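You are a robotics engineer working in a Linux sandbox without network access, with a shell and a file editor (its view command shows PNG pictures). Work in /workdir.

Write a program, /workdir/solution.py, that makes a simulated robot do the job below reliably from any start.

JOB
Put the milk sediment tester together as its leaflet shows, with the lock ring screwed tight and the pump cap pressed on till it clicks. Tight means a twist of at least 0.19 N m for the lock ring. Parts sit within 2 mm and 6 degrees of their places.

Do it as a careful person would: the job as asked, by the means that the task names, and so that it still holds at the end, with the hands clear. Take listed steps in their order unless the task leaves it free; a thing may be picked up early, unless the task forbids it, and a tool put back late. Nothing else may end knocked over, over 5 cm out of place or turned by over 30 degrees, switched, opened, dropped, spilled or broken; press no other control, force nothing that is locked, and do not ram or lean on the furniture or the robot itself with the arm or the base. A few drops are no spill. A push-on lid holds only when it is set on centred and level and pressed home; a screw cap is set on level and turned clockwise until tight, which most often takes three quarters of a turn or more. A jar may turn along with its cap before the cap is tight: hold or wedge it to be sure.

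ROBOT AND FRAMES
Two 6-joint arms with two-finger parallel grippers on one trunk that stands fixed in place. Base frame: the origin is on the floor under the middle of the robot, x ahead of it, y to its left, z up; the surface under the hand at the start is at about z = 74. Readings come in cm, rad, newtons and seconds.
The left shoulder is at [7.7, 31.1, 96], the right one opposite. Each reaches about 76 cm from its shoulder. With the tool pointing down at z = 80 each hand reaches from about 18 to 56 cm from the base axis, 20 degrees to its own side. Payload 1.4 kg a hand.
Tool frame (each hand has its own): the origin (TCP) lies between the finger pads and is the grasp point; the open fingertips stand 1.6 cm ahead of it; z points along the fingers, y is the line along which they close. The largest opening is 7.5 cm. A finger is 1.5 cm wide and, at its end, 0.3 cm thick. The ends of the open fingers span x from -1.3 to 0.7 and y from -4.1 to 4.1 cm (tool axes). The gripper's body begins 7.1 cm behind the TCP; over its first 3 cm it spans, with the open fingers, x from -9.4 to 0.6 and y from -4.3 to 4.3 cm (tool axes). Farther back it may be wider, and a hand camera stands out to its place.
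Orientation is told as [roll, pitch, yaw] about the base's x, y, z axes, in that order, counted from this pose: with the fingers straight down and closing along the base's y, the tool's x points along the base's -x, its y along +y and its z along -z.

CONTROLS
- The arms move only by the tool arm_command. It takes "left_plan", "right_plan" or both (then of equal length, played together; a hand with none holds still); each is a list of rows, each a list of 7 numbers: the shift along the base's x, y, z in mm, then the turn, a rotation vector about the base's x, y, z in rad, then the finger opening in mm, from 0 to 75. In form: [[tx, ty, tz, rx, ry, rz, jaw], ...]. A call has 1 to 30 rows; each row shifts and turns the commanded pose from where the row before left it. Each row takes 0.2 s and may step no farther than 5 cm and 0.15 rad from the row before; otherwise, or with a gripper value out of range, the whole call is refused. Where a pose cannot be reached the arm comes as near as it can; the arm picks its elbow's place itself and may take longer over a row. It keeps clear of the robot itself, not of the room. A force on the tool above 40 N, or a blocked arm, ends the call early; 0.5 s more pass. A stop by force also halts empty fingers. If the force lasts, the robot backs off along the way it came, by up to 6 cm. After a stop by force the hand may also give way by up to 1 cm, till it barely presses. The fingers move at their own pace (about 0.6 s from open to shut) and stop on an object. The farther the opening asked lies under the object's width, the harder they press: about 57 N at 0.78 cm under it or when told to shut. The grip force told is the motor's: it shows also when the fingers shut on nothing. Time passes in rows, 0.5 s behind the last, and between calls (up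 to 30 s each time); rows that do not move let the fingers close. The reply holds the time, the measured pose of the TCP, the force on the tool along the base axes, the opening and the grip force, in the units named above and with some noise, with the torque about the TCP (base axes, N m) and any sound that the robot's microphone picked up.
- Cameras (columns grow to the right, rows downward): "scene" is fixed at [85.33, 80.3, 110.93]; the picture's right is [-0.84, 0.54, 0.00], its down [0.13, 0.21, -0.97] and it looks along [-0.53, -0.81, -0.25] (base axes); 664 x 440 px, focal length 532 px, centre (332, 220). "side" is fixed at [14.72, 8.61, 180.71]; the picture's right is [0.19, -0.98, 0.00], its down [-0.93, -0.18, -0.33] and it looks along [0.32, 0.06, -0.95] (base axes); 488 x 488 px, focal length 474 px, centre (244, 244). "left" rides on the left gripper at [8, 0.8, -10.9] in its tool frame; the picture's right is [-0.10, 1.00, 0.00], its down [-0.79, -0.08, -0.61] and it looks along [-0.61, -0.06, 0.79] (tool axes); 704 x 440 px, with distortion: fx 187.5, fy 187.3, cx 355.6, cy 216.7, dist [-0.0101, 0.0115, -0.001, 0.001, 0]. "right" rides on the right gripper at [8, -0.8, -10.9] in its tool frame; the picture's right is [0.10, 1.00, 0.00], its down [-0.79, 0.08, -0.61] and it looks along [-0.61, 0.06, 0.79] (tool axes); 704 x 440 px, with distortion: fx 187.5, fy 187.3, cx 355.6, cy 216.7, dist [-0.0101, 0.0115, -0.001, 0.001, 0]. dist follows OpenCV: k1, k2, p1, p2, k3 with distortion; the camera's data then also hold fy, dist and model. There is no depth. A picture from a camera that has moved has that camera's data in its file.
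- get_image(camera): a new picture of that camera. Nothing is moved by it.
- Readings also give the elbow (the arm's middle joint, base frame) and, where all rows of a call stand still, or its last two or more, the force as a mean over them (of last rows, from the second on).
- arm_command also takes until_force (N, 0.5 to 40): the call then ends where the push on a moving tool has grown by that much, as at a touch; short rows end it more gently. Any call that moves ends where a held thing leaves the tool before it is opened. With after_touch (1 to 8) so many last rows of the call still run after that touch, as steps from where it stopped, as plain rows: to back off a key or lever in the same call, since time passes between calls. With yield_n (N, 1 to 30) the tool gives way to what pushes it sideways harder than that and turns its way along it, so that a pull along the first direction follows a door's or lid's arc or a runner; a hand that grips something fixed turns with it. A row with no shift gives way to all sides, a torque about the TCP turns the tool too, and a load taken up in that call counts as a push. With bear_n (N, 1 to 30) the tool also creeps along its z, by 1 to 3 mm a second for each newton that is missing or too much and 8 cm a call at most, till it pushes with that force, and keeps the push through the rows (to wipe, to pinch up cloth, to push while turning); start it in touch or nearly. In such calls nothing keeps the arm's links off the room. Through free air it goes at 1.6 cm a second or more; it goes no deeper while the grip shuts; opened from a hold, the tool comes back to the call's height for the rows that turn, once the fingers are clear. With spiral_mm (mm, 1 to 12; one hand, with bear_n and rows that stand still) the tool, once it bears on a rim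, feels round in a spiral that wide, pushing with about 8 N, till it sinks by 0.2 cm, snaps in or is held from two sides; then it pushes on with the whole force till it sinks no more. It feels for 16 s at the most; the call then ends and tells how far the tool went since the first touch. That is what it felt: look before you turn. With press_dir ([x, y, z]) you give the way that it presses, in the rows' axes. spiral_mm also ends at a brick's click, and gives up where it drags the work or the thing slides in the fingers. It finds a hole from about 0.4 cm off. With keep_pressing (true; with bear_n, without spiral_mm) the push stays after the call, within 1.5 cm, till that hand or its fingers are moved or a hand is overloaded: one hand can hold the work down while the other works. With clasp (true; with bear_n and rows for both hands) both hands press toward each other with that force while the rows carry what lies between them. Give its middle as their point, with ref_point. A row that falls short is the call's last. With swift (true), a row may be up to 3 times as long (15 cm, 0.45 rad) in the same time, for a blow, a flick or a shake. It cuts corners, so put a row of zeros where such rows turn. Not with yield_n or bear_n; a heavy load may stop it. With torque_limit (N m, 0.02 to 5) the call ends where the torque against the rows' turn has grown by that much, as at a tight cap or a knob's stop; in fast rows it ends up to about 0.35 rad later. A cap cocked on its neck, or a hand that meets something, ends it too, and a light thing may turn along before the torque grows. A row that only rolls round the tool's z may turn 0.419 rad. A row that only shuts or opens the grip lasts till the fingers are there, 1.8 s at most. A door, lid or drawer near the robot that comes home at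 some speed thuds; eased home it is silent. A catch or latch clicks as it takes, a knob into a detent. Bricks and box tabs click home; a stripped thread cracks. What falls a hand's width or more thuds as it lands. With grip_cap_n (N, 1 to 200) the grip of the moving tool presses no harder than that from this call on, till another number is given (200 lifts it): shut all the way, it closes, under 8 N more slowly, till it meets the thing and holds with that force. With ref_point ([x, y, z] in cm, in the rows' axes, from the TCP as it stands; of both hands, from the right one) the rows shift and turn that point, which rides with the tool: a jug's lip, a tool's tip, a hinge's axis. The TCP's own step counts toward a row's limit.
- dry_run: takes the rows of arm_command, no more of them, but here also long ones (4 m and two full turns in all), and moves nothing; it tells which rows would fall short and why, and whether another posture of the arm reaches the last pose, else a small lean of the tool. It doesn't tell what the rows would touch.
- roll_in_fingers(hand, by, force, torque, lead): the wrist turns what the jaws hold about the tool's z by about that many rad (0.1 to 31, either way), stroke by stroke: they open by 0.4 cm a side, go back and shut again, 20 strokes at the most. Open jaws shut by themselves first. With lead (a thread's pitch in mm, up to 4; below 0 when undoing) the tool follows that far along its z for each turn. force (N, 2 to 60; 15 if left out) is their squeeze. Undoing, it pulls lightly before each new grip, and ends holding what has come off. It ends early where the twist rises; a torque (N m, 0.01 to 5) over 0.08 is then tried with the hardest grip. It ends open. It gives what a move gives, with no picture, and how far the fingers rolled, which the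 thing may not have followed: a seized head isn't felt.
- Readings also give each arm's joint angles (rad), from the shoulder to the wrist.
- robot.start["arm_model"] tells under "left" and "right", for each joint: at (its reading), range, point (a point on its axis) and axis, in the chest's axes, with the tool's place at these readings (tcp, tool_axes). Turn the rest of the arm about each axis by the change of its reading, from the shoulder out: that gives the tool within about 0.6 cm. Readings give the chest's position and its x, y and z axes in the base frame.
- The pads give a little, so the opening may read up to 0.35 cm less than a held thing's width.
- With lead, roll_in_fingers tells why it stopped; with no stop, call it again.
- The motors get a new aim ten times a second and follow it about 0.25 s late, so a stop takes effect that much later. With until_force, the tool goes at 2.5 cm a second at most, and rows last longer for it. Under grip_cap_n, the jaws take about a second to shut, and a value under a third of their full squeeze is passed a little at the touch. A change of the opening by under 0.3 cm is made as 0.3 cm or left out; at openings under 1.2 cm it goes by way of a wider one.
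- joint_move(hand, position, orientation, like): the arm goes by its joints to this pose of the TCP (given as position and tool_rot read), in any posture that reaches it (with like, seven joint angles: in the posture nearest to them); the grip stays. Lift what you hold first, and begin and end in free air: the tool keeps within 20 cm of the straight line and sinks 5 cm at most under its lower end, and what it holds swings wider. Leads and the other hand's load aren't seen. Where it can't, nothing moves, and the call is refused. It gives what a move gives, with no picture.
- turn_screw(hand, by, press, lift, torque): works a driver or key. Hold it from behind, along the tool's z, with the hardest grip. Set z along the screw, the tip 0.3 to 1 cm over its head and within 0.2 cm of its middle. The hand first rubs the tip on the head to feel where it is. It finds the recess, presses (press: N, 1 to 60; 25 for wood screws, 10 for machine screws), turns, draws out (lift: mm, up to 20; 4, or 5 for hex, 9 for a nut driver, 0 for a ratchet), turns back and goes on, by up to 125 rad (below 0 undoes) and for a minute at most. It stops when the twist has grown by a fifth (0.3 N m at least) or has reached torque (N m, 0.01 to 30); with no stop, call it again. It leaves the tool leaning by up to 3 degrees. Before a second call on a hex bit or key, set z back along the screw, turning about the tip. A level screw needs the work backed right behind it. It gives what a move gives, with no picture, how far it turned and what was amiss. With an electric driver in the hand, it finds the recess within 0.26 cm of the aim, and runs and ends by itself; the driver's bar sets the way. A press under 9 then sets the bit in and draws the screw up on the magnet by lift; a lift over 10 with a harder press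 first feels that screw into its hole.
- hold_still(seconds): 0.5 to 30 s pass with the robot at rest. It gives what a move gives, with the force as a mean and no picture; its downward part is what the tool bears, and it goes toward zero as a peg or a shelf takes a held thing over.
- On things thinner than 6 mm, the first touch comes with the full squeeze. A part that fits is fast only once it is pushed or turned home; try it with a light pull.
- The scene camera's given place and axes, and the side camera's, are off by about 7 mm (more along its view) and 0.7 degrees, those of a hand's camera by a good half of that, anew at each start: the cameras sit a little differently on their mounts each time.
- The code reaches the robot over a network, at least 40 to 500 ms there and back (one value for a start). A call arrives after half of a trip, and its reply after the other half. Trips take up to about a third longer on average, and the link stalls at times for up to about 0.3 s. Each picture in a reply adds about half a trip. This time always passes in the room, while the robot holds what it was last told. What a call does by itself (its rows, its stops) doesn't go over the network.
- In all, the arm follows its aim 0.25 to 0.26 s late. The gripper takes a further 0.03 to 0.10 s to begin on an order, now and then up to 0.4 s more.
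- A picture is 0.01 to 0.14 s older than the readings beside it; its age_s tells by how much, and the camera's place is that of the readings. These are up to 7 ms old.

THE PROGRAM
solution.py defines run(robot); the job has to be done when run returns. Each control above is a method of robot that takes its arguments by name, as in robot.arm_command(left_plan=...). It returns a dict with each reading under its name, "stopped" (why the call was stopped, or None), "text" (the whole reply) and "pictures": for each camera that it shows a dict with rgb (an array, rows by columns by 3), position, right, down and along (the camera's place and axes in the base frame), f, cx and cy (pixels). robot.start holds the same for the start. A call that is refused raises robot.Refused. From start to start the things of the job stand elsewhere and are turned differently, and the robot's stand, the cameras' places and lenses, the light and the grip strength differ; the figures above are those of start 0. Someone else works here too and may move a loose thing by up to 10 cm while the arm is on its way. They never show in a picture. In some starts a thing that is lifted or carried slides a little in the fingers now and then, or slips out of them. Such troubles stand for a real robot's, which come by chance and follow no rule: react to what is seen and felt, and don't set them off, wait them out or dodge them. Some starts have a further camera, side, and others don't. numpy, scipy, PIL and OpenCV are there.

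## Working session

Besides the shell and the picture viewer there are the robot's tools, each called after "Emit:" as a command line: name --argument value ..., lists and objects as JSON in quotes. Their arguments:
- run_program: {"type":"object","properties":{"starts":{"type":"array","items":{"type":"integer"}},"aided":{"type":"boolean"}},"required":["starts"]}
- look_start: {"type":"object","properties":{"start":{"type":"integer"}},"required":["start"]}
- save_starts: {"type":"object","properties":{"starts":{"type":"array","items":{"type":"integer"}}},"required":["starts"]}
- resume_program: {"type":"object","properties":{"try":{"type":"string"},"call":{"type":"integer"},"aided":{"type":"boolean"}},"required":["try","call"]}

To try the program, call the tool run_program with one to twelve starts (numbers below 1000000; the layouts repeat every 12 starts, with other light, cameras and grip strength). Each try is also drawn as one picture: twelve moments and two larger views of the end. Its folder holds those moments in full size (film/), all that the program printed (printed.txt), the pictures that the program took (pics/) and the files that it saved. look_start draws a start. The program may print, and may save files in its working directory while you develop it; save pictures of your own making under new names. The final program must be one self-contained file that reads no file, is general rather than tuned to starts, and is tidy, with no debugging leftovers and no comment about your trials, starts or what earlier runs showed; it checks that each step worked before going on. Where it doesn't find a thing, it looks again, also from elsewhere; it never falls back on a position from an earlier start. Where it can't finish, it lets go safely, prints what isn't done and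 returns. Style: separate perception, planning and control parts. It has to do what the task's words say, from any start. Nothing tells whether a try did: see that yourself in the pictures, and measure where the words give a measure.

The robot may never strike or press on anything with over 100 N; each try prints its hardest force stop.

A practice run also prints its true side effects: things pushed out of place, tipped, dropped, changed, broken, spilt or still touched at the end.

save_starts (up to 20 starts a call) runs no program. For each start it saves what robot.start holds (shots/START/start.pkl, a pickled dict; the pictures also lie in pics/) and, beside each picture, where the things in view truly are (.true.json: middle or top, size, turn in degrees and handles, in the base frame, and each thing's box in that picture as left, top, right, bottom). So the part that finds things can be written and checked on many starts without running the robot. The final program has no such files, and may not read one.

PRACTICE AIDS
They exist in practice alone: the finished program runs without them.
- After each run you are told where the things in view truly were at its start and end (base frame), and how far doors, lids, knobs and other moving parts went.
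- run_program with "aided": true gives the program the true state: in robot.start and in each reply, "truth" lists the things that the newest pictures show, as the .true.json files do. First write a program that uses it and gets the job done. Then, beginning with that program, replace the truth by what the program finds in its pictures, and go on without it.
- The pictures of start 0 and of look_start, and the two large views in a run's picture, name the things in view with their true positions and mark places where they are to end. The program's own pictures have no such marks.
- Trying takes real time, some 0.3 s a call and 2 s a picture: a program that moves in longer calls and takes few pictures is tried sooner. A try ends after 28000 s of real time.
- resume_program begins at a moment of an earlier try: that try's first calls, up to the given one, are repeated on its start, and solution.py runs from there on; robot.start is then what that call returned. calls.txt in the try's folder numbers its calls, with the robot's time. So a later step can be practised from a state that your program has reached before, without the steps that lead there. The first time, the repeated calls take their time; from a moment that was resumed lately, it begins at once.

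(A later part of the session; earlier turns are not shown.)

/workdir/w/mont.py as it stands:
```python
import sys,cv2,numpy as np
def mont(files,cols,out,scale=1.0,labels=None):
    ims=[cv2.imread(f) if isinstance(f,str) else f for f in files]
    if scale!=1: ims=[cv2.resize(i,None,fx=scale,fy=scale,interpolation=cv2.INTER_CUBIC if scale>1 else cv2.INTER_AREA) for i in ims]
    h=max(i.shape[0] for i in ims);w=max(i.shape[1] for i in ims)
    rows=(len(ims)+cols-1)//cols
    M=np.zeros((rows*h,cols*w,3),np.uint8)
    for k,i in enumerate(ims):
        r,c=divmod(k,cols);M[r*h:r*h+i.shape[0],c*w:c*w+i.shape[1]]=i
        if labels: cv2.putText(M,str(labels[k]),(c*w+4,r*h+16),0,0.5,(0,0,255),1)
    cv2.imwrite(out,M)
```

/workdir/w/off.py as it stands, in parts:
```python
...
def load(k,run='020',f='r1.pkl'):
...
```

```bash
cd /workdir; cat src/d_calib.py src/e_find.py
```

```text
# ======================================================================================
# Perception: landmarks, and the calibration of the arms by them
# ======================================================================================

class ArmErrors(Estimate):
    """How an arm truly stands, given its readings: offsets of the joints, the tool and the base, and sag."""
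    size = 20
    USUAL = np.r_[np.zeros(6), 0.0007, 0.0002, 0.006, np.zeros(11)]
    SPREAD = np.r_[0.008, 0.006, 0.006, 0.05, 0.03, 0.05, 0.0005, 0.0006, 0.003, 0.004, 0.002, [0.08] * 3, [0.004] * 3, [0.25] * 3]
    PLAY = np.array([0.001, 0.0007, 0.0007, 0.001, 0.0012, 0.0012])  # what no calibration explains

    def __init__(self, arm, mount):
        self.arm, self.mount = arm, mount
        self.values = self.prior = self.USUAL
        self.information = np.diag(self.SPREAD ** -2.0)
        self.last_joints = self.last_play = np.zeros(6)
        home = Pose(arm.base + (25, 0, 96), TOOL_DOWN)  # here the readings are about right whatever the offsets
        self.base_shift = np.c_[-arm.jacobian(arm.inverse(home), home.p)[:3], np.zeros((3, 11)), np.eye(3)]

    def error(self):
        return self.values - self.prior

    def step(self, delta):
        self.values = self.values + delta

    @property
    def tool_offset(self):
        return Pose(self.values[11:14], rot(self.values[14:17]))

    def bend(self, q, with_play=True):
        nearness = np.exp(-0.5 * (norm(q - self.last_joints, axis=-1, keepdims=True) / 0.3) ** 2) if with_play else 0
        return self.values[:6] + np.r_[0, self.values[6:11]] * self.arm.weight_torques(q) + nearness * self.last_play

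    def tool(self, q, with_play=True):
        """The true pose of the tool at these joint readings."""
        return self.arm.forward(q + self.bend(q, with_play)).shifted(self.base_shift @ self.values) @ self.tool_offset

    def readings_for(self, pose):
        q = self.arm.inverse((pose @ self.tool_offset.inverse).shifted(-self.base_shift @ self.values))
        return q - self.bend(q - self.bend(q - self.values[:6]))

    def keep(self):
        """Make the present estimate the prior of the next."""
        self.prior, self.information = self.values, np.linalg.inv(self.covariance)

    def note_play(self, view):
        """Remember by how much a picture found the hand off its calibrated pose."""
        tool = view.pose @ self.mount.inverse
        J = self.arm.jacobian(view.joints, tool.p) * np.repeat([1, 15], 3)[:, None]
        miss = tool.minus(self.tool(view.joints, False)) * np.repeat([1, 15], 3)
        self.last_joints, self.last_play = view.joints, np.linalg.solve(J.T @ J + 4 * np.eye(6), J.T @ miss)


class HandView(View):
    """A picture from a hand's camera, posed by the arm's readings. It ties the camera to the arm."""

    def __init__(self, picture, errors, joints, gripper, others):
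        super().__init__(picture)
        self.errors, self.joints, self.gripper, self.others = errors, joints, gripper, others
        self.pose = errors.tool(joints) @ errors.mount
        self.firmness = 1.0  # less where a load may bend the arm

    def features(self):
        return features(self)

    @property
    def tool(self):
        return self.pose @ self.errors.mount.inverse

    @property
    def blockers(self):
        return [Body(self.gripper, self.tool), *self.others]

    def linearise(self):
        errors, q = self.errors, self.joints
        tool = errors.tool(q, False)
        camera = tool @ errors.mount
        Jq = errors.arm.jacobian(q + errors.values[:6], camera.p - errors.base_shift @ errors.values)
        Jt = np.block([[tool.R, np.cross(tool.R.T, camera.p - tool.p).T], [np.zeros((3, 3)), tool.R]])
        J = np.c_[np.eye(6), -Jq, -(Jq * errors.arm.weight_torques(q))[:, 1:], -Jt, np.zeros((6, 3))]
        J[:3, 6:] -= errors.base_shift
        W = np.linalg.inv((Jq * errors.PLAY ** 2) @ Jq.T + np.diag(np.repeat([0.025, 0.0006], 3) ** 2))
        miss = self.pose.minus(camera)
        W = self.firmness * W / np.sqrt(1 + miss @ W @ miss / 40)
        return [self, errors], J.T @ W @ J, J.T @ W @ miss


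def camera_mount(shots):
    """The camera's pose in the tool frame, from where it sees the fingers. shots: (picture, tool, opening)."""
    views, fingers = [View(picture) for picture, _, _ in shots], Body(None, Pose()).believe(0.4, 0.005)
    shifts = lattice(1.2, 0.15)
    merit = -0.02 * (shifts ** 2).sum(1)
    for view, (_, tool, opening) in zip(views, shots):
        view.pose, fingers.shape = tool.inverse @ view.pose, Gripper(opening)
        merit += agreement([view], fingers, shifts=shifts)[0] / len(shots)
    fingers.pose = Pose(shifts[merit.argmax()])
    for reach in (3, 2, 1.5):
        outlines = []
        for view, (_, _, opening) in zip(views, shots):
            fingers.shape = Gripper(opening)
            outlines.append(Outline(view, fingers))
            outlines[-1].search(reach)
        for _ in range(3):
            solve_step([fingers], outlines)
    return fingers.pose.inverse @ views[0].pose


def features(view, scale=300.0):
    """Rays and descriptors of the picture's distinctive spots, leaving out those on the hands.

    The wide picture is first mapped stereographically, so that a spot looks alike all over it.
    """
    def rays_at(pixels):
        a = (pixels - (400, 310)) / (2 * scale)
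        r2 = (a * a).sum(-1, keepdims=True)
        return np.concatenate([2 * a, 1 - r2], -1) / (1 + r2)

    X = view.pose.apply(60 * rays_at(np.stack(np.meshgrid(np.arange(800), np.arange(620)), -1).reshape(-1, 2)))
    grey = view.sample(view.project(X), cv2.cvtColor(view.rgb, cv2.COLOR_RGB2GRAY)).reshape(620, 800)
    keys, descriptors = cv2.SIFT_create(2500, contrastThreshold=0.012).detectAndCompute(grey, None)
    if not keys:
        return np.zeros((0, 3)), np.zeros((0, 128), np.float32)
    rays = rays_at(np.array([k.pt for k in keys]) - 0.25)
    X = view.pose.apply(60 * rays)
    free = view.frames(X, 8) & ~np.any([b.shape.hides(b.pose.local(X), b.pose.local(view.pose.p), 0.6) for b in view.blockers], 0)
    return rays[free], np.sqrt(descriptors / descriptors.sum(1, keepdims=True))[free]


class Matches:
    """Spots of the room that two views share: the rays to each must lie in one plane with both cameras."""
    NOISE = 0.0025  # rad

    def __init__(self, first, second, tolerance):
        self.views, self.tolerance = [first, second], tolerance
        (a, one), (b, other) = first.features, second.features
        self.rays = a[:0], b[:0]
        if min(len(a), len(b)) < 20 or norm(first.pose.p - second.pose.p) < 2:
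            return
        alike = one @ other.T
        best, (next_best, top) = alike.argmax(1), np.partition(alike, -2, axis=1)[:, -2:].T
        own = np.flatnonzero((1 - top < 0.62 * (1 - next_best)) & (alike.argmax(0)[best] == np.arange(len(best))))
        self.rays = a[own], b[best[own]]
        self.select(np.abs(self.misses()[0]) < tolerance)
        if len(self) >= 12 and tolerance > 0.03:
            _, good = cv2.findEssentialMat(*[r[:, :2] / r[:, 2:] for r in self.rays], np.eye(3), cv2.USAC_MAGSAC, 0.999, 0.006)
            self.select(np.zeros(len(self), bool) if good is None else good.ravel() > 0)

    def __len__(self):
        return len(self.rays[0])

    def select(self, which):
        self.rays = self.rays[0][which], self.rays[1][which]

    def misses(self):
        """Angles by which the rays miss each other, and their derivatives by both cameras' poses."""
        a, b = (rays @ view.pose.R.T for rays, view in zip(self.rays, self.views))
        baseline = self.views[1].pose.p - self.views[0].pose.p
        t = unit(baseline)
        ta, tb, ab = np.cross(t, a), np.cross(t, b), np.cross(a, b)
        spread = np.sqrt((ta * ta + tb * tb).sum(1) + 0.01)
        by_shift = (ab - np.outer(ab @ t, t)) / norm(baseline)
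        return ab @ t / spread, np.c_[-by_shift, np.cross(tb, a), by_shift, np.cross(b, ta)] / spread[:, None]

    def points(self):
        """Where the spots are, as far as their rays cross clearly."""
        a, b = (rays @ view.pose.R.T for rays, view in zip(self.rays, self.views))
        across = np.cross(a, b)
        depth = (np.cross(self.views[1].pose.p - self.views[0].pose.p, b) * across).sum(1) / ((across ** 2).sum(1) + 1e-9)
        return (self.views[0].pose.p + depth[:, None] * a)[(norm(across, axis=1) > 0.08) & (np.abs(self.misses()[0]) < 0.004)]

    def linearise(self):
        miss, J = self.misses()
        scale = max(2.5 * np.median(np.abs(miss)), 0.002)
        w = 1 / (1 + (miss / scale) ** 2) ** 2 / (self.NOISE ** 2 + scale ** 2 / 8)
        return self.views, (J.T * w) @ J, (J.T * w) @ miss


# ======================================================================================
# Perception: finding the foot and the parts
# ======================================================================================

class Colour:
    """A colour as logarithms of red/green, blue/green and brightness, each relative to the bench's."""

    def __init__(self, usual, spread):
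        self.usual, self.spread = np.array(usual), np.array(spread)

    def likeness(self, view, X):
        rgb = (view.sample(view.project(X), method=cv2.INTER_LINEAR) + 1) / view.bench_colour
        found = np.log(np.stack([rgb[..., 0] / rgb[..., 1], rgb[..., 2] / rgb[..., 1], rgb.mean(-1)], -1))
        return np.exp(-0.125 * (((found - self.usual) / self.spread) ** 2).sum(-1) ** 2)

    def votes(self, views, X, scene=()):
        """How alike the views that see each point find it, from 0 to 1."""
        seen = np.array([view.sees(X, scene) for view in views])
        return (np.array([self.likeness(view, X) for view in views]) * seen).sum(0) / (seen.sum(0) + 0.5)


TEAL = Colour((-0.42, 0.14, -0.55), (0.2, 0.08, 0.5))
WHITE = Colour((0.17, 0.09, 0.45), (0.06, 0.05, 0.24))
GLASSY = Colour((0.15, 0.09, 0.3), (0.06, 0.05, 0.3))
CREAM = Colour((0.2, -0.02, 0.53), (0.06, 0.045, 0.18))
BLUE = Colour((-0.45, 0.92, -0.7), (0.45, 0.35, 0.7))
BRASS = Colour((0.32, -1.25, -0.6), (0.17, 0.55, 0.9))
RED = Colour((1.15, -0.1, -0.5), (0.3, 0.2, 0.6))


def spread_axes(tilts, count):
    """Directions at these tilts from upright, count of them for each."""
    tilt, heading = combinations(deg(tilts), np.arange(count) * 2 * np.pi / count)
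    return level(heading) * np.sin(tilt)[:, None] + np.outer(np.cos(tilt), UP)


class Part(Body):
    """A loose part of the tester. Its colour shows best on the circle core = (r, z)."""

    def __init__(self, name, shape, colour, core, usual_axes, clarity, seat, grip):
        super().__init__(shape, None)
        self.name, self.colour, self.core, self.usual_axes = name, colour, core, usual_axes
        self.clarity = clarity  # the agreement that its edges usually reach
        self.seat = seat  # how high over the bench its foot is in the finished tester
        self.grip = grip
        self.probes = core[0] * level(np.arange(12) * np.pi / 6) + core[1] * UP
        self.symmetric = shape in (SIEVE, SEAL, PAD)

    @property
    def middle(self):
        return self.pose.apply(UP * self.shape.height / 2)

    def posed(self, core_middle, axis):
        return Body(self.shape, Pose(core_middle - self.core[1] * axis, rot_between(UP, axis)))

    def merit(self, views, body, scene):
        """How well the pictures bear out that the part is this body: about 1 if so, under 0.5 if not."""
        edges = agreement(views, body, scene)[0] / self.clarity
        colour = self.colour.votes(views, body.pose.apply(self.probes), scene).mean()
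        return min(edges, 1.2) * (1 if self.shape is SIEVE else min(0.3 + 2.5 * colour, 1))  # the sieve mirrors the room


def lowest(body):
    """The height of a turned body's lowest point."""
    rims = np.array([(r, z) for r, *ends in body.shape.drums for z in ends])
    rise = body.pose.axis[2]
    heights = rims[:, 1] * rise - rims[:, 0] * np.sqrt(max(1 - rise ** 2, 0))
    if body.shape.ball:
        heights = np.append(heights, body.shape.ball[1] * rise - body.shape.ball[0])
    return body.pose.p[2] + heights.min()


def colour_spots(views, colour, radius, area, heights, scene, count):
    """The likeliest middles of a circle of this colour. area: (pose, half sizes) of a level rectangle."""
    step, (frame, half) = 0.3, area
    ticks = [np.arange(-h, h + step, step) for h in half]
    flat = frame.apply(np.array(combinations(*ticks, [0.0])).T) * (1, 1, 0)
    seen = np.array([view.sees(flat + UP * np.mean(heights)) for view in views])
    r = step * np.hypot(*np.meshgrid(*[np.arange(-18, 19)] * 2))
    circle, round_it = (np.exp(-0.5 * ((r - at) / 0.3) ** 2) for at in (radius, radius + 1.7))
    spots = []
    for z in heights:
        X = flat + UP * z
        votes = (np.array([colour.likeness(view, X) for view in views]) * seen).sum(0) / (seen.sum(0) + 1)
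        merit = cv2.filter2D((votes ** 2).reshape(len(ticks[0]), -1), -1, circle / circle.sum() - 1.5 * round_it / round_it.sum())
        peaks = np.flatnonzero((merit >= cv2.dilate(merit, np.ones((5, 5)))) & (merit > 0.003))
        spots += [(merit.flat[k], X[k]) for k in peaks]
    chosen = []
    for _, spot in sorted(spots, key=lambda s: -s[0]):
        if len(chosen) < count and all(norm(spot - other) > 1.8 for other in chosen) and all(b.gap(spot) > 0.1 for b in scene):
            chosen.append(spot)
    return chosen


def best_views(views, point, scene, count):
    """The views that show the surroundings of a point largest and clearest."""
    X = point + lattice(1.5, 1.5)
    worth = np.array([view.sees(X, scene).mean() ** 2 / norm(view.pose.p - point) for view in views])
    return [views[k] for k in np.argsort(-worth)[:count] if worth[k] > 0]


def slide_to_best(views, bodies, shifts, scene=()):
    """Move each body by the shift at which the pictures agree most with it; gives the best bodies first."""
    scores = []
    for body in bodies:
        score = agreement(views, body, scene, shifts)[0]
        body.pose = body.pose.shifted(shifts[score.argmax()])
        scores.append(score.max())
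    return [bodies[k] for k in np.argsort(scores)[::-1]]


def find_foot(views):
    """The tester's foot and its tray, or None."""
    flat = np.eye(3)[:2]
    for spot in colour_spots(views, TEAL, 3.2, (Pose((52, 0, 0)), (26, 40)), [BENCH + 3.5], (), 4):
        near = best_views(views, spot, (), 8)
        turns = heading_of(spot) + deg(np.arange(-90, 90, 5))
        guesses = [Body(FOOT, Pose((*spot[:2], BENCH), axis_rot(2, turn))) for turn in turns]
        guesses = slide_to_best(near, guesses, lattice(2.1, 0.3, flat))[:3]
        for foot in guesses:
            fit(near, [foot], [foot.believe(1, (0.01, 0.01, 0.1))], (4, 3, 2))
        foot = max(guesses, key=lambda guess: agreement(near, guess)[0])
        if agreement(near, foot)[0] > 0.4:
            sides = [Body(TRAY, foot.pose @ Pose(R=axis_rot(2, turn)) @ TRAY_BESIDE_FOOT) for turn in (0, np.pi)]
            tray = slide_to_best(views, sides, lattice(2.1, 0.3, flat), [foot])[0]
            fit(views, [tray], [tray.believe(1, (0.01, 0.01, 0.1))], (3, 2), [foot])
            foot.pose = foot.pose @ Pose(R=axis_rot(2, np.pi * sides.index(tray)))
            return foot, tray
    return None


def find_leaflet(points, foot):
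    """The board that leans behind the foot, from spots on its print, with the space behind it. Or None."""
    P = foot.pose.local(points)
    P = P[(P[:, 0] > 6) & (P[:, 0] < 45) & (np.abs(P[:, 1]) < 45) & (P[:, 2] > 1) & (P[:, 2] < 32)]
    turns, leans = combinations(deg(np.arange(-30, 31, 1.5)), deg(np.arange(0, 50, 1.5)))
    axes = axis_rot(2, turns) @ axis_rot(1, leans)
    counts = np.array([np.convolve(np.histogram(P @ R[:, 0], 250, (0, 50))[0], np.ones(3), "same") for R in axes])
    k, depth = np.unravel_index(counts.argmax(), counts.shape)
    on = P @ axes[k]
    on = on[np.abs(on[:, 0] - 0.2 * (depth + 0.5)) < 0.5]
    if len(on) < 30:
        return None
    left, right = np.percentile(on[:, 1], (2, 98))
    depth = np.median(on[:, 0])
    board = Block((8, max(right - left + 6, 2 * LEAFLET_WIDTH - (right - left) - 6), 32), 0.1, 0)
    return Body(board, foot.pose @ Pose(R=axes[k]) @ Pose((depth + 4, (left + right) / 2, depth * np.tan(leans[k]) - 1)))


def find_part(part, views, area, scene, hints=(), heights=()):
    """Search the area for the part, first in its usual attitude and then in any. Gives (merit, pose)."""
    anyhow = np.vstack([UP, spread_axes([25], 6), spread_axes([48, 68, 90], 12)])
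    if not part.symmetric:
        anyhow = np.vstack([anyhow, -anyhow[:-12]])
    usual = -lowest(part.posed(np.zeros(3), part.usual_axes[0]))
    spots = colour_spots(views, part.colour, part.core[0], area, BENCH + np.array([usual, 2.5, *heights]), scene, 8)
    best = 0, None
    for axes, tried in ((part.usual_axes, spots), (anyhow, [*hints, *spots[:3]])):
        for spot in tried:
            near = best_views(views, spot, scene, 6)
            guesses = slide_to_best(near, [part.posed(spot, axis) for axis in axes], lattice(1.05, 0.35), scene) if near else []
            for body in guesses[:3]:
                fit(near, [body], [body.believe(1, 0.15)], (3, 2, 1.5), scene)
                if lowest(body) > BENCH - 0.5 and all(other.gap(body.pose.apply(UP * body.shape.height / 2)) > 0 for other in scene):
                    best = max(best, (part.merit(near, body, scene), body.pose), key=lambda b: b[0])
            if best[0] > 0.8:
                return best
    return best
```

```bash
cd /workdir; cat src/g_control.py; cat w/lib.py w/off.py w/t15.py
```

```text
# ======================================================================================
# Control: the robot's hands
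# ======================================================================================

class Link:
    """The line to the robot. It keeps the latest readings and what has been heard."""

    def __init__(self, robot):
        self.robot, self.readings, self.sounds = robot, robot.start, []

    def call(self, name, **arguments):
        try:
            reply = getattr(self.robot, name)(**arguments)
        except self.robot.Refused as refusal:
            raise Failure(f"the robot refused {name}: {refusal}") from None
        self.sounds += [line for line in reply["text"].splitlines() if line.startswith("heard")]
        if "left_position" in reply:
            self.readings = reply
        return reply

    def rest(self, seconds=0.5):
        self.call("hold_still", seconds=seconds)

    def tool(self, name):
        roll, pitch, yaw = self.readings[name + "_tool_rot"]
        return Pose(self.readings[name + "_position"], tool_axes(yaw, -pitch, roll))


class Hand:
    """One arm with its gripper and camera. Poses are true ones; joints are as the robot reads them."""
    DEAD_BAND = deg([0.14, 0.22, 0.12, 0.14, 0.13, 0.12])  # how far a motor trails its command, to either side
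    BACKLASH = deg([0.18, 0, 0, 0, 0.2, 0])  # how far a link trails its motor

    def __init__(self, link, name):
        start = link.readings
        self.link, self.name, self.side = link, name, 1 if name == "left" else -1
        self.arm = Arm(start["arm_model"][name], np.array(start["chest position"]))
        self.errors = ArmErrors(self.arm, camera_mount([(start["pictures"][name], link.tool(name), self.opening)]))
        self.jaw, self.trail, self.slack = 7.5, np.zeros(6), np.zeros(6)
        self.motors = self.arm.inverse(link.tool(name))
        self.other = None

    def reading(self, what):
        return np.array(self.link.readings[f"{self.name}_{what}"], float)

    @property
    def opening(self):
        return float(self.reading("opening"))

    def follow_motors(self, motors):
        self.slack, self.motors = (self.slack + motors - self.motors).clip(-self.BACKLASH, self.BACKLASH), motors

    @property
    def joints(self):
        self.follow_motors(self.arm.inverse(self.link.tool(self.name)))
        return self.motors - self.slack

    @property
    def pose(self):
        return self.errors.tool(self.joints)

    def view(self):
        picture = self.link.call("get_image", camera=self.name)["pictures"][self.name]
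        return HandView(picture, self.errors, self.joints, Gripper(self.opening), [Body(Gripper(self.other.opening), self.other.pose)])

    def send(self, path, pause=0, **options):
        """Shift the command along a path of joint angles. Gives the reason of a stop, if there is one."""
        poses = self.arm.forward(np.array(path))
        rows = [poses[k + 1].minus(poses[k]) * np.repeat([10, 1], 3) for k in range(len(path) - 1)] + [np.zeros(6)] * pause
        for first in range(0, len(rows), 30):
            plan = [[*row.tolist(), 10 * self.jaw] for row in rows[first:first + 30]]
            stopped = self.link.call("arm_command", **{self.name + "_plan": plan}, **options)["stopped"]
            if stopped:
                self.trail = np.zeros(6)
                return stopped

    def follow(self, waypoints, speed=2.5, **options):
        """Pass through joint angles at speed cm a row at most, making up for the joints' dead bands."""
        path = [self.joints]
        for goal in waypoints:
            path += list(paced(self.arm, path[-1], goal, speed))
        trails = [self.trail]
        for step in np.diff(path, axis=0):
            trails.append((trails[-1] + 6 * step).clip(-self.DEAD_BAND, self.DEAD_BAND))
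        self.trail = trails[-1]
        return self.send(np.array(path) + trails, **options)

    def set_jaw(self, opening, **options):
        self.jaw = float(np.clip(opening, 0, 7.5))
        return self.send([self.joints], pause=2, **options)


def paced(arm, start, goal, speed):
    """Joint angles for the rows of a move that starts and ends gently."""
    probe = arm.forward(np.linspace(start, goal, 9))
    steps = np.array([probe[k + 1].minus(probe[k]) for k in range(8)])
    rows = 8 * max(norm(steps[:, :3], axis=1).max() / speed, norm(steps[:, 3:], axis=1).max() / min(0.12, 0.06 * speed))
    n = int(np.ceil(rows)) + (2 if rows > 2 else 0) or 1
    pace = np.minimum(np.minimum(np.arange(n) + 1, n - np.arange(n)), 3)
    return start + np.outer(np.cumsum(pace) / pace.sum(), goal - start)
import glob,pickle,sys
sys.path.insert(0,'/workdir/w')
for _f in sorted(glob.glob('/workdir/src/*.py')): exec(compile(open(_f).read(),_f,'exec'))
from mont import mont
np.set_printoptions(precision=2,suppress=True,linewidth=200)
def zoomv(v,c,half,outlines=(),out=480,gam=0.75,found=False):
    "virtual upright pinhole view centred on c"
    c=np.array(c,float);z=c-v.pose.p;dist=norm(z);z=z/dist;x=unit(np.cross(z,UP));V=np.array([x,np.cross(z,x),z]).T
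    f=out/2/(half/dist);g=(np.arange(out)-out/2)/f
    D=np.stack([*np.meshgrid(g,g),np.ones((out,out))],-1)@V.T
    uv=v.project(v.pose.p+D*10).astype(np.float32)
    im=cv2.remap(v.rgb[:,:,::-1].copy(),uv,None,cv2.INTER_CUBIC);im=(255*(im/255.)**gam).astype(np.uint8)
    for o in outlines:
        if o.view is not v or not len(o.points): continue
        P=(o.place()[0]-v.pose.p)@V
        for a in P[:,:2]/P[:,2:]*f+out/2: cv2.circle(im,tuple(np.round(a*4).clip(-1e5,1e5).astype(int).tolist()),4,(0,0,255),-1,cv2.LINE_AA,2)
    return im
def overlay(v,outlines,k=1.4):
    im=cv2.resize(v.rgb[:,:,::-1],None,fx=k,fy=k,interpolation=cv2.INTER_CUBIC)
    for o in outlines:
        if o.view is v and len(o.points):
            for a in (o.place()[1]+.5)*k-.5: cv2.circle(im,tuple(np.round(a*4).astype(int).tolist()),3,(0,0,255),-1,cv2.LINE_AA,2)
    return im[::-1,::-1].copy()
def labelstats(outs,names):
    "per edge label: least-squares offset outward (dr) and up (dz), in mm"
    acc={}
    for o in outs:
        X,uv,n=o.place();m=o.misses();P=o.points.copy();sh=o.body.shape
        if isinstance(sh,Group): P=P-np.array([sh.members[int(l//100)][1] for l in o.label])
        rad=P*[1,1,0];t=o.tangents
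        rad=unit(rad-(rad*t).sum(1,keepdims=True)*t)
        rad[o.label%100==60]=unit(P-UP*(sh.ball[1] if getattr(sh,'ball',None) else 0))[o.label%100==60]
        A=np.stack([((o.view.project(X+0.01*d@o.body.pose.R.T)-uv)*n).sum(1)/0.01 for d in (rad,np.tile(UP,(len(P),1)))],1)
        w=o.trust/(1+(m/0.7)**2)**2
        for l in np.unique(o.label):
            k=o.label==l;acc.setdefault((names.get(id(sh),'?'),int(l)),[]).append(np.c_[A[k],m[k],w[k],o.trust[k]/o.weight[k]])
    for key,a in sorted(acc.items()):
        a=np.vstack(a);A=a[:,:2]*np.sqrt(a[:,3:4]);x=np.linalg.solve(A.T@A+np.eye(2)*100,A.T@(a[:,2]*np.sqrt(a[:,3])))
        r=a[:,2]-a[:,:2]@x
        print(key,len(a),'dr,dz mm',x*10,'mad px %.2f'%np.median(np.abs(r)),'trust %.2f'%a[:,4].mean())
NAMES={id(v):k for k,v in list(globals().items()) if isinstance(v,(Turned,Group))}
from lib import *
import time
class FakeRobot:
    class Refused(Exception): pass
    def __init__(s,start): s.start=start
def load(k,run='020',f='r1.pkl'):
    start,V,T=pickle.load(open(f'/workdir/runs/{run}_start{k}/{f}','rb'))
    link=Link(FakeRobot(start));H={n:Hand(link,n) for n in HANDS};H['left'].other,H['right'].other=H['right'],H['left']
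    views=[]
    for n in HANDS:
        h=H[n];views.append(HandView(start['pictures'][n],h.errors,h.joints,Gripper(h.opening),[Body(Gripper(7.5),h.other.pose)]))
    for n,h in H.items(): h.follow_motors(h.arm.inverse(Pose((29,33*h.side,99),tool_axes(0,deg(12)))))
    for n,pic,rd in V:
        link.readings=rd;h=H[n];views.append(HandView(pic,h.errors,h.joints,Gripper(h.opening),[Body(Gripper(7.5),h.other.pose)]))
    T.update({t['name']:t for t in start.get('truth',[])})
    return H,views,T,start
SH={'drain insert':INSERT,'sieve disc':SIEVE,'seal ring':SEAL,'filter pad':PAD,'tester barrel':BARREL,'lock ring':LOCK,'pump cap':CAP}
def truebody(t):
    sh=SH[t['name']];c=np.array(t['centre'],float);tilt=deg(t.get('tilt',0) or 0)
    if t['name']=='pump cap' and tilt>0.5: ax=-level(deg(t['yaw']))
    elif tilt>deg(15): return None
    else: ax=UP
    return Body(sh,Pose(c-ax*sh.height/2,rot_between(UP,ax)))
def calibrated(k,run='020',f='r1.pkl'):
    import os
    fn=f'/workdir/w/cache/{run}_{k}.pkl'
    if os.path.exists(fn): return pickle.load(open(fn,'rb'))
    H,views,T,start=load(k,run,f);views=views[2:]
    M=[Matches(a,b,0.25) for a,b in itertools.combinations(views,2)];M=[m for m in M if len(m)>=12]
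    E_=[h.errors for h in H.values()]
    for it in range(8): solve_step([*views,*E_],[*M,*views])
    for v in views: v.features=None
    r=(E_,views,T,M,start);pickle.dump(r,open(fn,'wb'));return r
FOOTS={0:(51.5,-1.6,-45),1:(52,-10,0),2:(52,-5,0),3:(57,-5,0),4:(52,-10,0),5:(52,-10,0),6:(47,-15,0),7:(52,-10,0),8:(57,-5,0),9:(52,0,0),10:(52,0,0),11:(52,-10,0)}
def truefoot(k):
    x,y,a=FOOTS[k%12];return Pose((x,y,74),axis_rot(2,deg(a)))
from off import *
def parts():
    up=[UP]
    return [Part('pump cap',CAP,RED,(1.5,5.63),spread_axes([90],24),0.62,18.0,40),Part('lock ring',LOCK,BRASS,(2.5,2.5),up,0.78,6.05,20),Part('seal ring',SEAL,BLUE,(2.03,.7),up,0.68,8.1,3),
     Part('filter pad',PAD,CREAM,(1,.25),up,0.85,8.7,1),Part('drain insert',INSERT,WHITE,(1.6,1.8),up,0.57,5.8,8),Part('tester barrel',BARREL,GLASSY,(1.8,.5),up,0.32,9.1,10),Part('sieve disc',SIEVE,WHITE,(1,.6),up,0.6,7.7,5)]
for k in map(int,sys.argv[1:]):
    E_,views,T,M,start=calibrated(k);t=time.time()
    foot,tray=find_foot(views);scene=[foot,tray];s0=agreement(views,foot)[0]
    for b in scene: b.believe([5,5,0.02],[0.001,0.001,0.1],Pose((*b.pose.p[:2],BENCH),axis_rot(2,heading_of(b.pose.R[:,0]))))
    fit(views,scene,[*views,*E_,*scene],(3,2,2,1.5),factors=[*M,*views])
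    print(k,'foot',foot.pose.p,np.degrees(heading_of(foot.pose.R[:,0])).round(1),'%.2f'%s0,foot.pose.local(tray.pose.p),'%.1fs'%(time.time()-t));o=[]
    lf=find_leaflet(np.vstack([m.points() for m in M]),foot);print('   leaflet',foot.pose.local(lf.pose.apply([-4,0,1])),lf.shape.half*2,np.degrees(rot_vector(foot.pose.R.T@lf.pose.R)));scene.append(lf)
    for p in parts():
        t=time.time();m,p.pose=find_part(p,views,(foot.pose@Pose((-2,0,0)),(20,38)),scene,tray.pose.apply([(x,0,2.2) for x in (2,-2,0,3.5,-3.5)]) if p.shape is SIEVE else ())
        if p.pose is None: o.append(p.name[:4]+' NONE');continue
        scene.append(p);o.append('%s %.2f %s t%.0f/%d %.1fs'%(p.name[:4],m,np.round((p.middle-T[p.name]['centre'])*10).astype(int),np.degrees(angle_between(UP,p.pose.axis)),T[p.name]['tilt'],time.time()-t))
    print('  ',' | '.join(o))
    o=[Outline(v,b,[]) for v in views for b in scene];ims=[overlay(views[j],o,1.05) for j in (4,10)];mont(ims,2,f'cache/l{k}.png')
```

View /workdir/start0/pics/000_side.png

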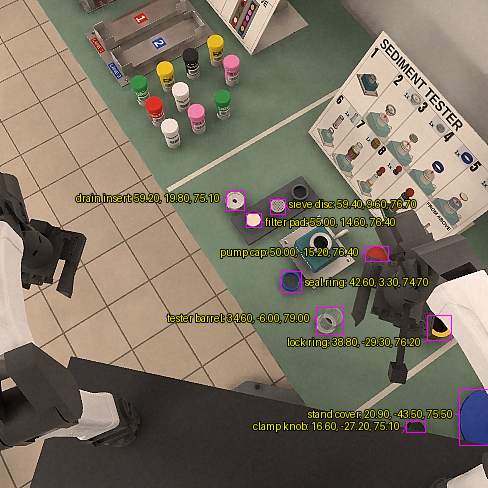

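```bash
cd /workdir; ls runs | tr '\n' ' '; cat w/dev.py | head -120; cat w/mont.py; ls w/cache
```

```text
002_start5 003_start5 004_start5 005_start5 006_start5 007_start5 008_start5 009_start5 010_start5 011_start5 012_start5 013_start5 014_start5 015_start5 016_start5 017_start5 018_start5 019_start3 019_start5 020_start0 020_start1 020_start10 020_start11 020_start2 020_start3 020_start4 020_start5 020_start6 020_start7 020_start8 020_start9 021_start1 021_start6 021_start9 import sys,pickle,time
sys.path.insert(0,'/workdir/w')
from kin import *
np.set_printoptions(precision=2,suppress=True,linewidth=200)
class Dev:
    def __init__(s,robot):
        s.rb=robot; s.r=robot.start; s.shots=[]; s.jaw={h:s.r[h+'_opening']*10 for h in('left','right')}
        am=robot.start.get('arm_model') or pickle.load(open('/workdir/shots/5/start.pkl','rb'))['arm_model']
        s.arm={h:Arm(am[h]) for h in('left','right')}
        s.truth={t['name']:t for t in robot.start.get('truth',[])}
    def pose(s,h): return np.array(s.r[h+'_position']),rpy2R(s.r[h+'_tool_rot'])
    def q(s,h): return np.array(s.r[h+'_joint angles'])[[0,1,3,4,5,6]]
    def rows(s,h,rows,**k):
        for i in range(0,len(rows),30):
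            s.r=s.rb.arm_command(**{h+'_plan':[[float(x) for x in r] for r in rows[i:i+30]]},**k)
            if s.r['stopped']: print('stopped',s.r['stopped']); break
        return s.r
    def goto(s,h,p,R,jaw=None,step=2.5,rot=0.1,joint=False,**k):
        if jaw is not None: s.jaw[h]=jaw
        s.jaw[h]=min(75,s.jaw[h])
        p0,Ra=s.pose(h); p=np.array(p,float)
        if joint:
            a=s.arm[h];q0=s.q(h);q1,e=a.ik(p,R,q0)
            if e>0.1: print('unreach',p,e); return False
            n=int(max(np.linalg.norm(p-p0)/step,np.abs(q1-q0).max()/rot*1.5,2))+1
            P=[(p0,Ra)]+[a.fk(q0+(q1-q0)*t) for t in np.linspace(0,1,n+1)[1:-1]]+[(p,R)]
            rows=[[*((b[0]-a_[0])*10),*logr(b[1]@a_[1].T),s.jaw[h]] for a_,b in zip(P,P[1:])]
        else:
            w=logr(R@Ra.T); n=int(max(np.linalg.norm(p-p0)/step,np.linalg.norm(w)/rot))+1
            rows=[[*((p-p0)*10/n),*(w/n),s.jaw[h]]]*n
        s.rows(h,rows,**k); return True
    def still(s,t=0.5): s.r=s.rb.hold_still(seconds=t); return s.r
    def shot(s,cam,tag=''):
        g=s.rb.get_image(camera=cam); p=g['pictures'][cam]
        for t in g.get('truth',[]): s.truth[t['name']]=t
        d=dict(cam=cam,tag=tag,pic=p,r={k:v for k,v in s.r.items() if k not in('pictures','text','arm_model')},truth=g.get('truth'))
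        s.shots.append(d); return d
    def save(s,f='shots.pkl'): pickle.dump(s.shots,open(f,'wb'))
    def radial(s,h,p): return np.arctan2(p[1]-(30 if h=='left' else -30),p[0]-6)
import sys,cv2,numpy as np
def mont(files,cols,out,scale=1.0,labels=None):
    ims=[cv2.imread(f) if isinstance(f,str) else f for f in files]
    if scale!=1: ims=[cv2.resize(i,None,fx=scale,fy=scale,interpolation=cv2.INTER_CUBIC if scale>1 else cv2.INTER_AREA) for i in ims]
    h=max(i.shape[0] for i in ims);w=max(i.shape[1] for i in ims)
    rows=(len(ims)+cols-1)//cols
    M=np.zeros((rows*h,cols*w,3),np.uint8)
    for k,i in enumerate(ims):
        r,c=divmod(k,cols);M[r*h:r*h+i.shape[0],c*w:c*w+i.shape[1]]=i
        if labels: cv2.putText(M,str(labels[k]),(c*w+4,r*h+16),0,0.5,(0,0,255),1)
    cv2.imwrite(out,M)
020_0.pkl
020_1.pkl
020_10.pkl
020_11.pkl
020_2.pkl
020_3.pkl
020_4.pkl
020_5.pkl
020_6.pkl
020_7.pkl
020_8.pkl
020_9.pkl
fit_0.pkl
fit_1.pkl
fit_10.pkl
fit_11.pkl
fit_2.pkl
fit_3.pkl
fit_4.pkl
fit_5.pkl
fit_6.pkl
fit_7.pkl
fit_8.pkl
fit_9.pkl
l0.png
l1.png
l10.png
l11.png
l2.png
l3.png
l4.png
l5.png
l6.png
l7.png
l8.png
l9.png
true_tools.pkl
```

```bash
cd /workdir; cat w/mech.py | head -150; python3 - <<'E'
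import pickle,glob,json
for k in range(12):
    start,V,T=pickle.load(open(f'/workdir/runs/020_start{k}/r1.pkl','rb'))
    T.update({t['name']:t for t in start.get('truth',[])})
    print(k,'cams',list(start['pictures']),' | '.join('%s %s t%d y%d'%(n[:4],[round(x,1) for x in T[n]['centre']],T[n].get('tilt',0),T[n]['yaw']) for n in ['drain insert','sieve disc','seal ring','filter pad','tester barrel','lock ring','pump cap'] if n in T))
E
```

```text
import sys; sys.path.insert(0,'/workdir/w')
from dev import *
D=np.radians
OFF={'right':(np.array([-.2,-.18,-.3]),rv(D([.3,-.1,.4]))),'left':(np.array([0,.7,-.88]),rv(D([2.2,1.5,-1.8])))}
BASE=np.array([52.0,-10.0])
class M(Dev):
    def go(s,h,p,R,**k): return s.goto(h,np.array(p)-OFF[h][0],OFF[h][1].T@R,**k)
    def now(s,h):
        p,R=s.pose(h);return p+OFF[h][0],OFF[h][1]@R
    def see(s,h,n,tag=''):
        s.shot(h,tag or n);t=s.truth[n];return np.array([*t['centre']]),t
    def shift(s,h,d,n=1,**k):
        return s.rows(h,[[*(np.array(d)*10/n),0,0,0,s.jaw[h]]]*n,**k)
    def pick(s,h,n,cz,tilt,dy,w,cap,out=0.3,shut=0):
        for hgt in (11,5,5,2.5):
            c,_=s.see(h,n); y=s.radial(h,c)+D(dy); R=tool(y,D(tilt)); c[2]=cz
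            p=c-out*np.array([np.cos(y),np.sin(y),0])-R@[.6,0,1.6]
            s.go(h,p+[0,0,hgt],R,jaw=min(75,w+20),joint=hgt>10)
        s.go(h,p,R,step=.7);s.still();s.shift(h,p-s.now(h)[0]);s.still();s.shot(h,n+' pre')
        s.rows(h,[[0,0,0,0,0,0,shut]]*3,grip_cap_n=cap);s.jaw[h]=shut;r=s.still(1)
        print(n,'grip',r[h+'_opening'],r[h+'_finger_force'],s.now(h)[0]-p)
        s.shift(h,[0,0,3],3);s.shift(h,[0,0,10],4);s.still();c,t=s.see(h,n);print(' up',c,t['tilt'],s.r[h+'_opening'])
    def over(s,h,n,z,tilt,dy=0,xy=BASE,high=4):
        c,t=s.see(h,n);p,R=s.now(h);o=R.T@(c-p);R=tool(s.radial(h,xy)+D(dy),D(tilt));g=np.r_[xy,z]
        s.go(h,g+[0,0,high]-R@o,R,joint=True);s.go(h,g-R@o,R,step=1)
        s.servo(h,n,g)
    def servo(s,h,n,g):
        for k in range(7):
            s.still();c,t=s.see(h,n);e=g-c
            if np.abs(e[:2]).max()<.04 and abs(e[2])<.15: break
            s.shift(h,e*.9)
        print(' servo',k,c,t['tilt'])
    def down(s,h,n,dz,st=.2):
        for k in range(int(round(dz/st))):
            s.shift(h,[0,0,-st]);s.still();c,t=s.see(h,n);print('  dn',c,t['tilt'],s.pose(h)[0],s.r[h+'_mean force'],s.r[h+'_opening'])
    def release(s,h,n,w):
        s.jaw[h]=w;s.rows(h,[[0,0,0,0,0,0,w]]);s.still();s.shift(h,[0,0,6],4);s.still();c,t=s.see(h,n,n+' placed');print(' placed',c,t['tilt'],t['foot_top_z'])
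0 cams ['scene', 'right', 'left', 'side'] drai [59.2, 19.8, 75.1] t0 y-151 | siev [59.4, 9.6, 76.7] t0 y-125 | seal [42.6, 3.3, 74.7] t0 y-149 | filt [55.0, 14.6, 76.4] t0 y-140 | test [34.6, -6.0, 79.0] t0 y-52 | lock [38.8, -29.3, 76.2] t0 y-174 | pump [50.0, -15.2, 76.4] t89 y-169
1 cams ['scene', 'right', 'left', 'side'] drai [59.1, -1.9, 75.1] t0 y-39 | siev [47.6, 3.7, 76.1] t31 y-89 | seal [52.9, 21.4, 74.7] t0 y105 | filt [43.5, 3.3, 76.4] t0 y-90 | test [49.5, -38.9, 79.0] t0 y-114 | lock [38.6, -16.5, 76.2] t0 y27 | pump [51.9, -27.7, 76.4] t89 y-38
2 cams ['scene', 'right', 'left', 'side'] drai [39.5, 20.2, 75.1] t0 y50 | siev [51.7, 9.2, 76.4] t49 y-86 | seal [58.5, -15.0, 74.7] t0 y59 | filt [43.0, 9.0, 76.4] t0 y-90 | test [40.0, -34.9, 79.0] t0 y-14 | lock [49.2, -28.5, 76.2] t0 y-124 | pump [42.0, -12.7, 76.4] t89 y-128
3 cams ['scene', 'right', 'left', 'side'] drai [52.8, -18.9, 75.1] t0 y-74 | siev [54.4, 8.6, 76.7] t0 y-86 | seal [55.0, 19.7, 74.7] t0 y-30 | filt [49.1, 9.1, 76.4] t0 y-86 | test [43.0, -13.4, 79.0] t0 y-11 | lock [42.9, -33.4, 76.2] t0 y9 | pump [62.0, -24.2, 76.4] t89 y-130
4 cams ['scene', 'right', 'left', 'side'] drai [47.5, 17.7, 75.1] t0 y166 | siev [50.2, 4.2, 76.7] t0 y-97 | seal [41.1, -5.5, 74.7] t0 y-24 | filt [43.0, 4.0, 76.4] t0 y-90 | test [43.6, -15.8, 79.0] t0 y2 | lock [49.7, -35.6, 76.2] t0 y-146 | pump [62.6, -6.9, 76.4] t89 y169
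5 cams ['scene', 'right', 'left', 'side'] drai [61.4, -13.3, 75.1] t0 y22 | siev [50.4, 4.3, 76.7] t0 y-92 | seal [53.7, 13.7, 74.7] t0 y133 | filt [42.8, 4.2, 76.4] t0 y-89 | test [54.9, -35.5, 79.0] t0 y-140 | lock [39.8, -15.3, 76.2] t0 y7 | pump [44.7, -28.2, 76.4] t89 y99
6 cams ['scene', 'right', 'left', 'side'] drai [52.3, 13.5, 75.1] t0 y-99 | siev [45.1, -0.7, 76.7] t0 y-91 | seal [55.6, -14.2, 74.7] t0 y-24 | filt [38.0, -1.0, 76.4] t0 y-90 | test [36.3, -21.2, 79.0] t0 y-103 | lock [32.2, -13.2, 76.2] t0 y24 | pump [45.3, -30.8, 76.4] t89 y-64
7 cams ['scene', 'right', 'left', 'side'] drai [54.2, 19.1, 75.1] t0 y-3 | siev [50.7, 4.2, 76.7] t0 y-88 | seal [40.9, -7.3, 74.7] t0 y-163 | filt [43.0, 4.0, 76.4] t0 y-90 | test [36.4, -18.1, 79.0] t0 y41 | lock [62.0, -4.0, 76.2] t0 y150 | pump [52.3, -30.8, 76.4] t89 y1
8 cams ['scene', 'right', 'left', 'side'] drai [46.4, 14.6, 75.1] t0 y-170 | siev [57.5, 8.6, 76.0] t29 y-93 | seal [53.9, 15.4, 74.7] t0 y147 | filt [48.0, 9.0, 76.4] t0 y-90 | test [47.4, -5.1, 79.0] t0 y106 | lock [46.3, -13.9, 76.2] t0 y-82 | pump [45.8, -31.1, 76.4] t89 y130
9 cams ['scene', 'right', 'left', 'side'] drai [36.9, -2.2, 75.1] t0 y-60 | siev [49.4, 14.1, 76.7] t0 y-89 | seal [61.4, -5.9, 74.7] t0 y1 | filt [43.1, 14.2, 76.4] t0 y-96 | test [52.6, -10.0, 79.0] t0 y-137 | lock [42.5, -12.0, 76.2] t0 y-120 | pump [48.6, -22.3, 76.4] t89 y-105
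10 cams ['scene', 'right', 'left', 'side'] drai [32.7, 7.0, 75.1] t0 y-16 | siev [48.3, 13.7, 76.4] t49 y-85 | seal [42.6, 31.8, 74.7] t0 y-100 | filt [43.0, 14.0, 76.4] t0 y-90 | test [62.8, 13.9, 79.0] t0 y79 | lock [56.4, -24.2, 76.2] t0 y-19 | pump [39.4, -19.6, 76.4] t89 y-70
11 cams ['scene', 'right', 'left', 'side'] drai [44.4, -13.7, 75.1] t0 y-4 | siev [48.3, 4.4, 76.4] t48 y-99 | seal [45.6, 16.2, 74.7] t0 y-143 | filt [43.0, 4.0, 76.4] t0 y-90 | test [32.7, -16.6, 79.0] t0 y-69 | lock [64.5, 0.3, 76.2] t0 y-144 | pump [60.5, -15.4, 76.4] t89 y-94
```

```bash
cd /workdir; grep -rh "heard" runs/01[5-9]*/printed.txt | sort | uniq -c | head; tail -5 runs/018_start5/calls.txt | cut -c1-300; ls runs/018_start5; python3 - <<'E'
import pickle
s=pickle.load(open('/workdir/shots/5/start.pkl','rb'))
print(s.keys()); print({k:(v if k!='rgb' else v.shape) for k,v in s['pictures']['right'].items()})
E
```

```text
      1 9 [52.  -9.9 96. ] 1 [ 51.31 -10.11  92.61] [-0.8, 0.1, 8.7] [-0.75, 0.06, 8.7] ['heard: snap'] None
      1 heard: snap
750 785.1 s hold_still
751 785.3 s get_image
752 789.0 s arm_command
753 790.2 s hold_still
754 790.4 s get_image
calls.txt
film
film.png
pics
printed.txt
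solution.py
dict_keys(['stopped', 'text', 'time', 'left_position', 'left_tool_rot', 'left_wrist_force', 'left_ft_torque', 'left_opening', 'left_finger_force', 'left_joint angles', 'left_elbow', 'right_position', 'right_tool_rot', 'right_wrist_force', 'right_ft_torque', 'right_opening', 'right_finger_force', 'right_joint angles', 'right_elbow', 'chest position', 'chest axes', 'pictures', 'arm_model'])
{'position': array([ 26.77, -27.89, 109.21]), 'right': array([-0.0979,  0.9952,  0.0057]), 'down': array([0.7857, 0.0737, 0.6142]), 'along': array([ 0.6108,  0.0646, -0.7891]), 'f': 187.5, 'cx': 355.6, 'cy': 216.7, 'fy': 187.3, 'dist': array([-0.0101,  0.0115, -0.001 ,  0.001 ,  0.    ]), 'model': 'radial', 'age_s': 0.025, 'rgb': (440, 704, 3)}
```

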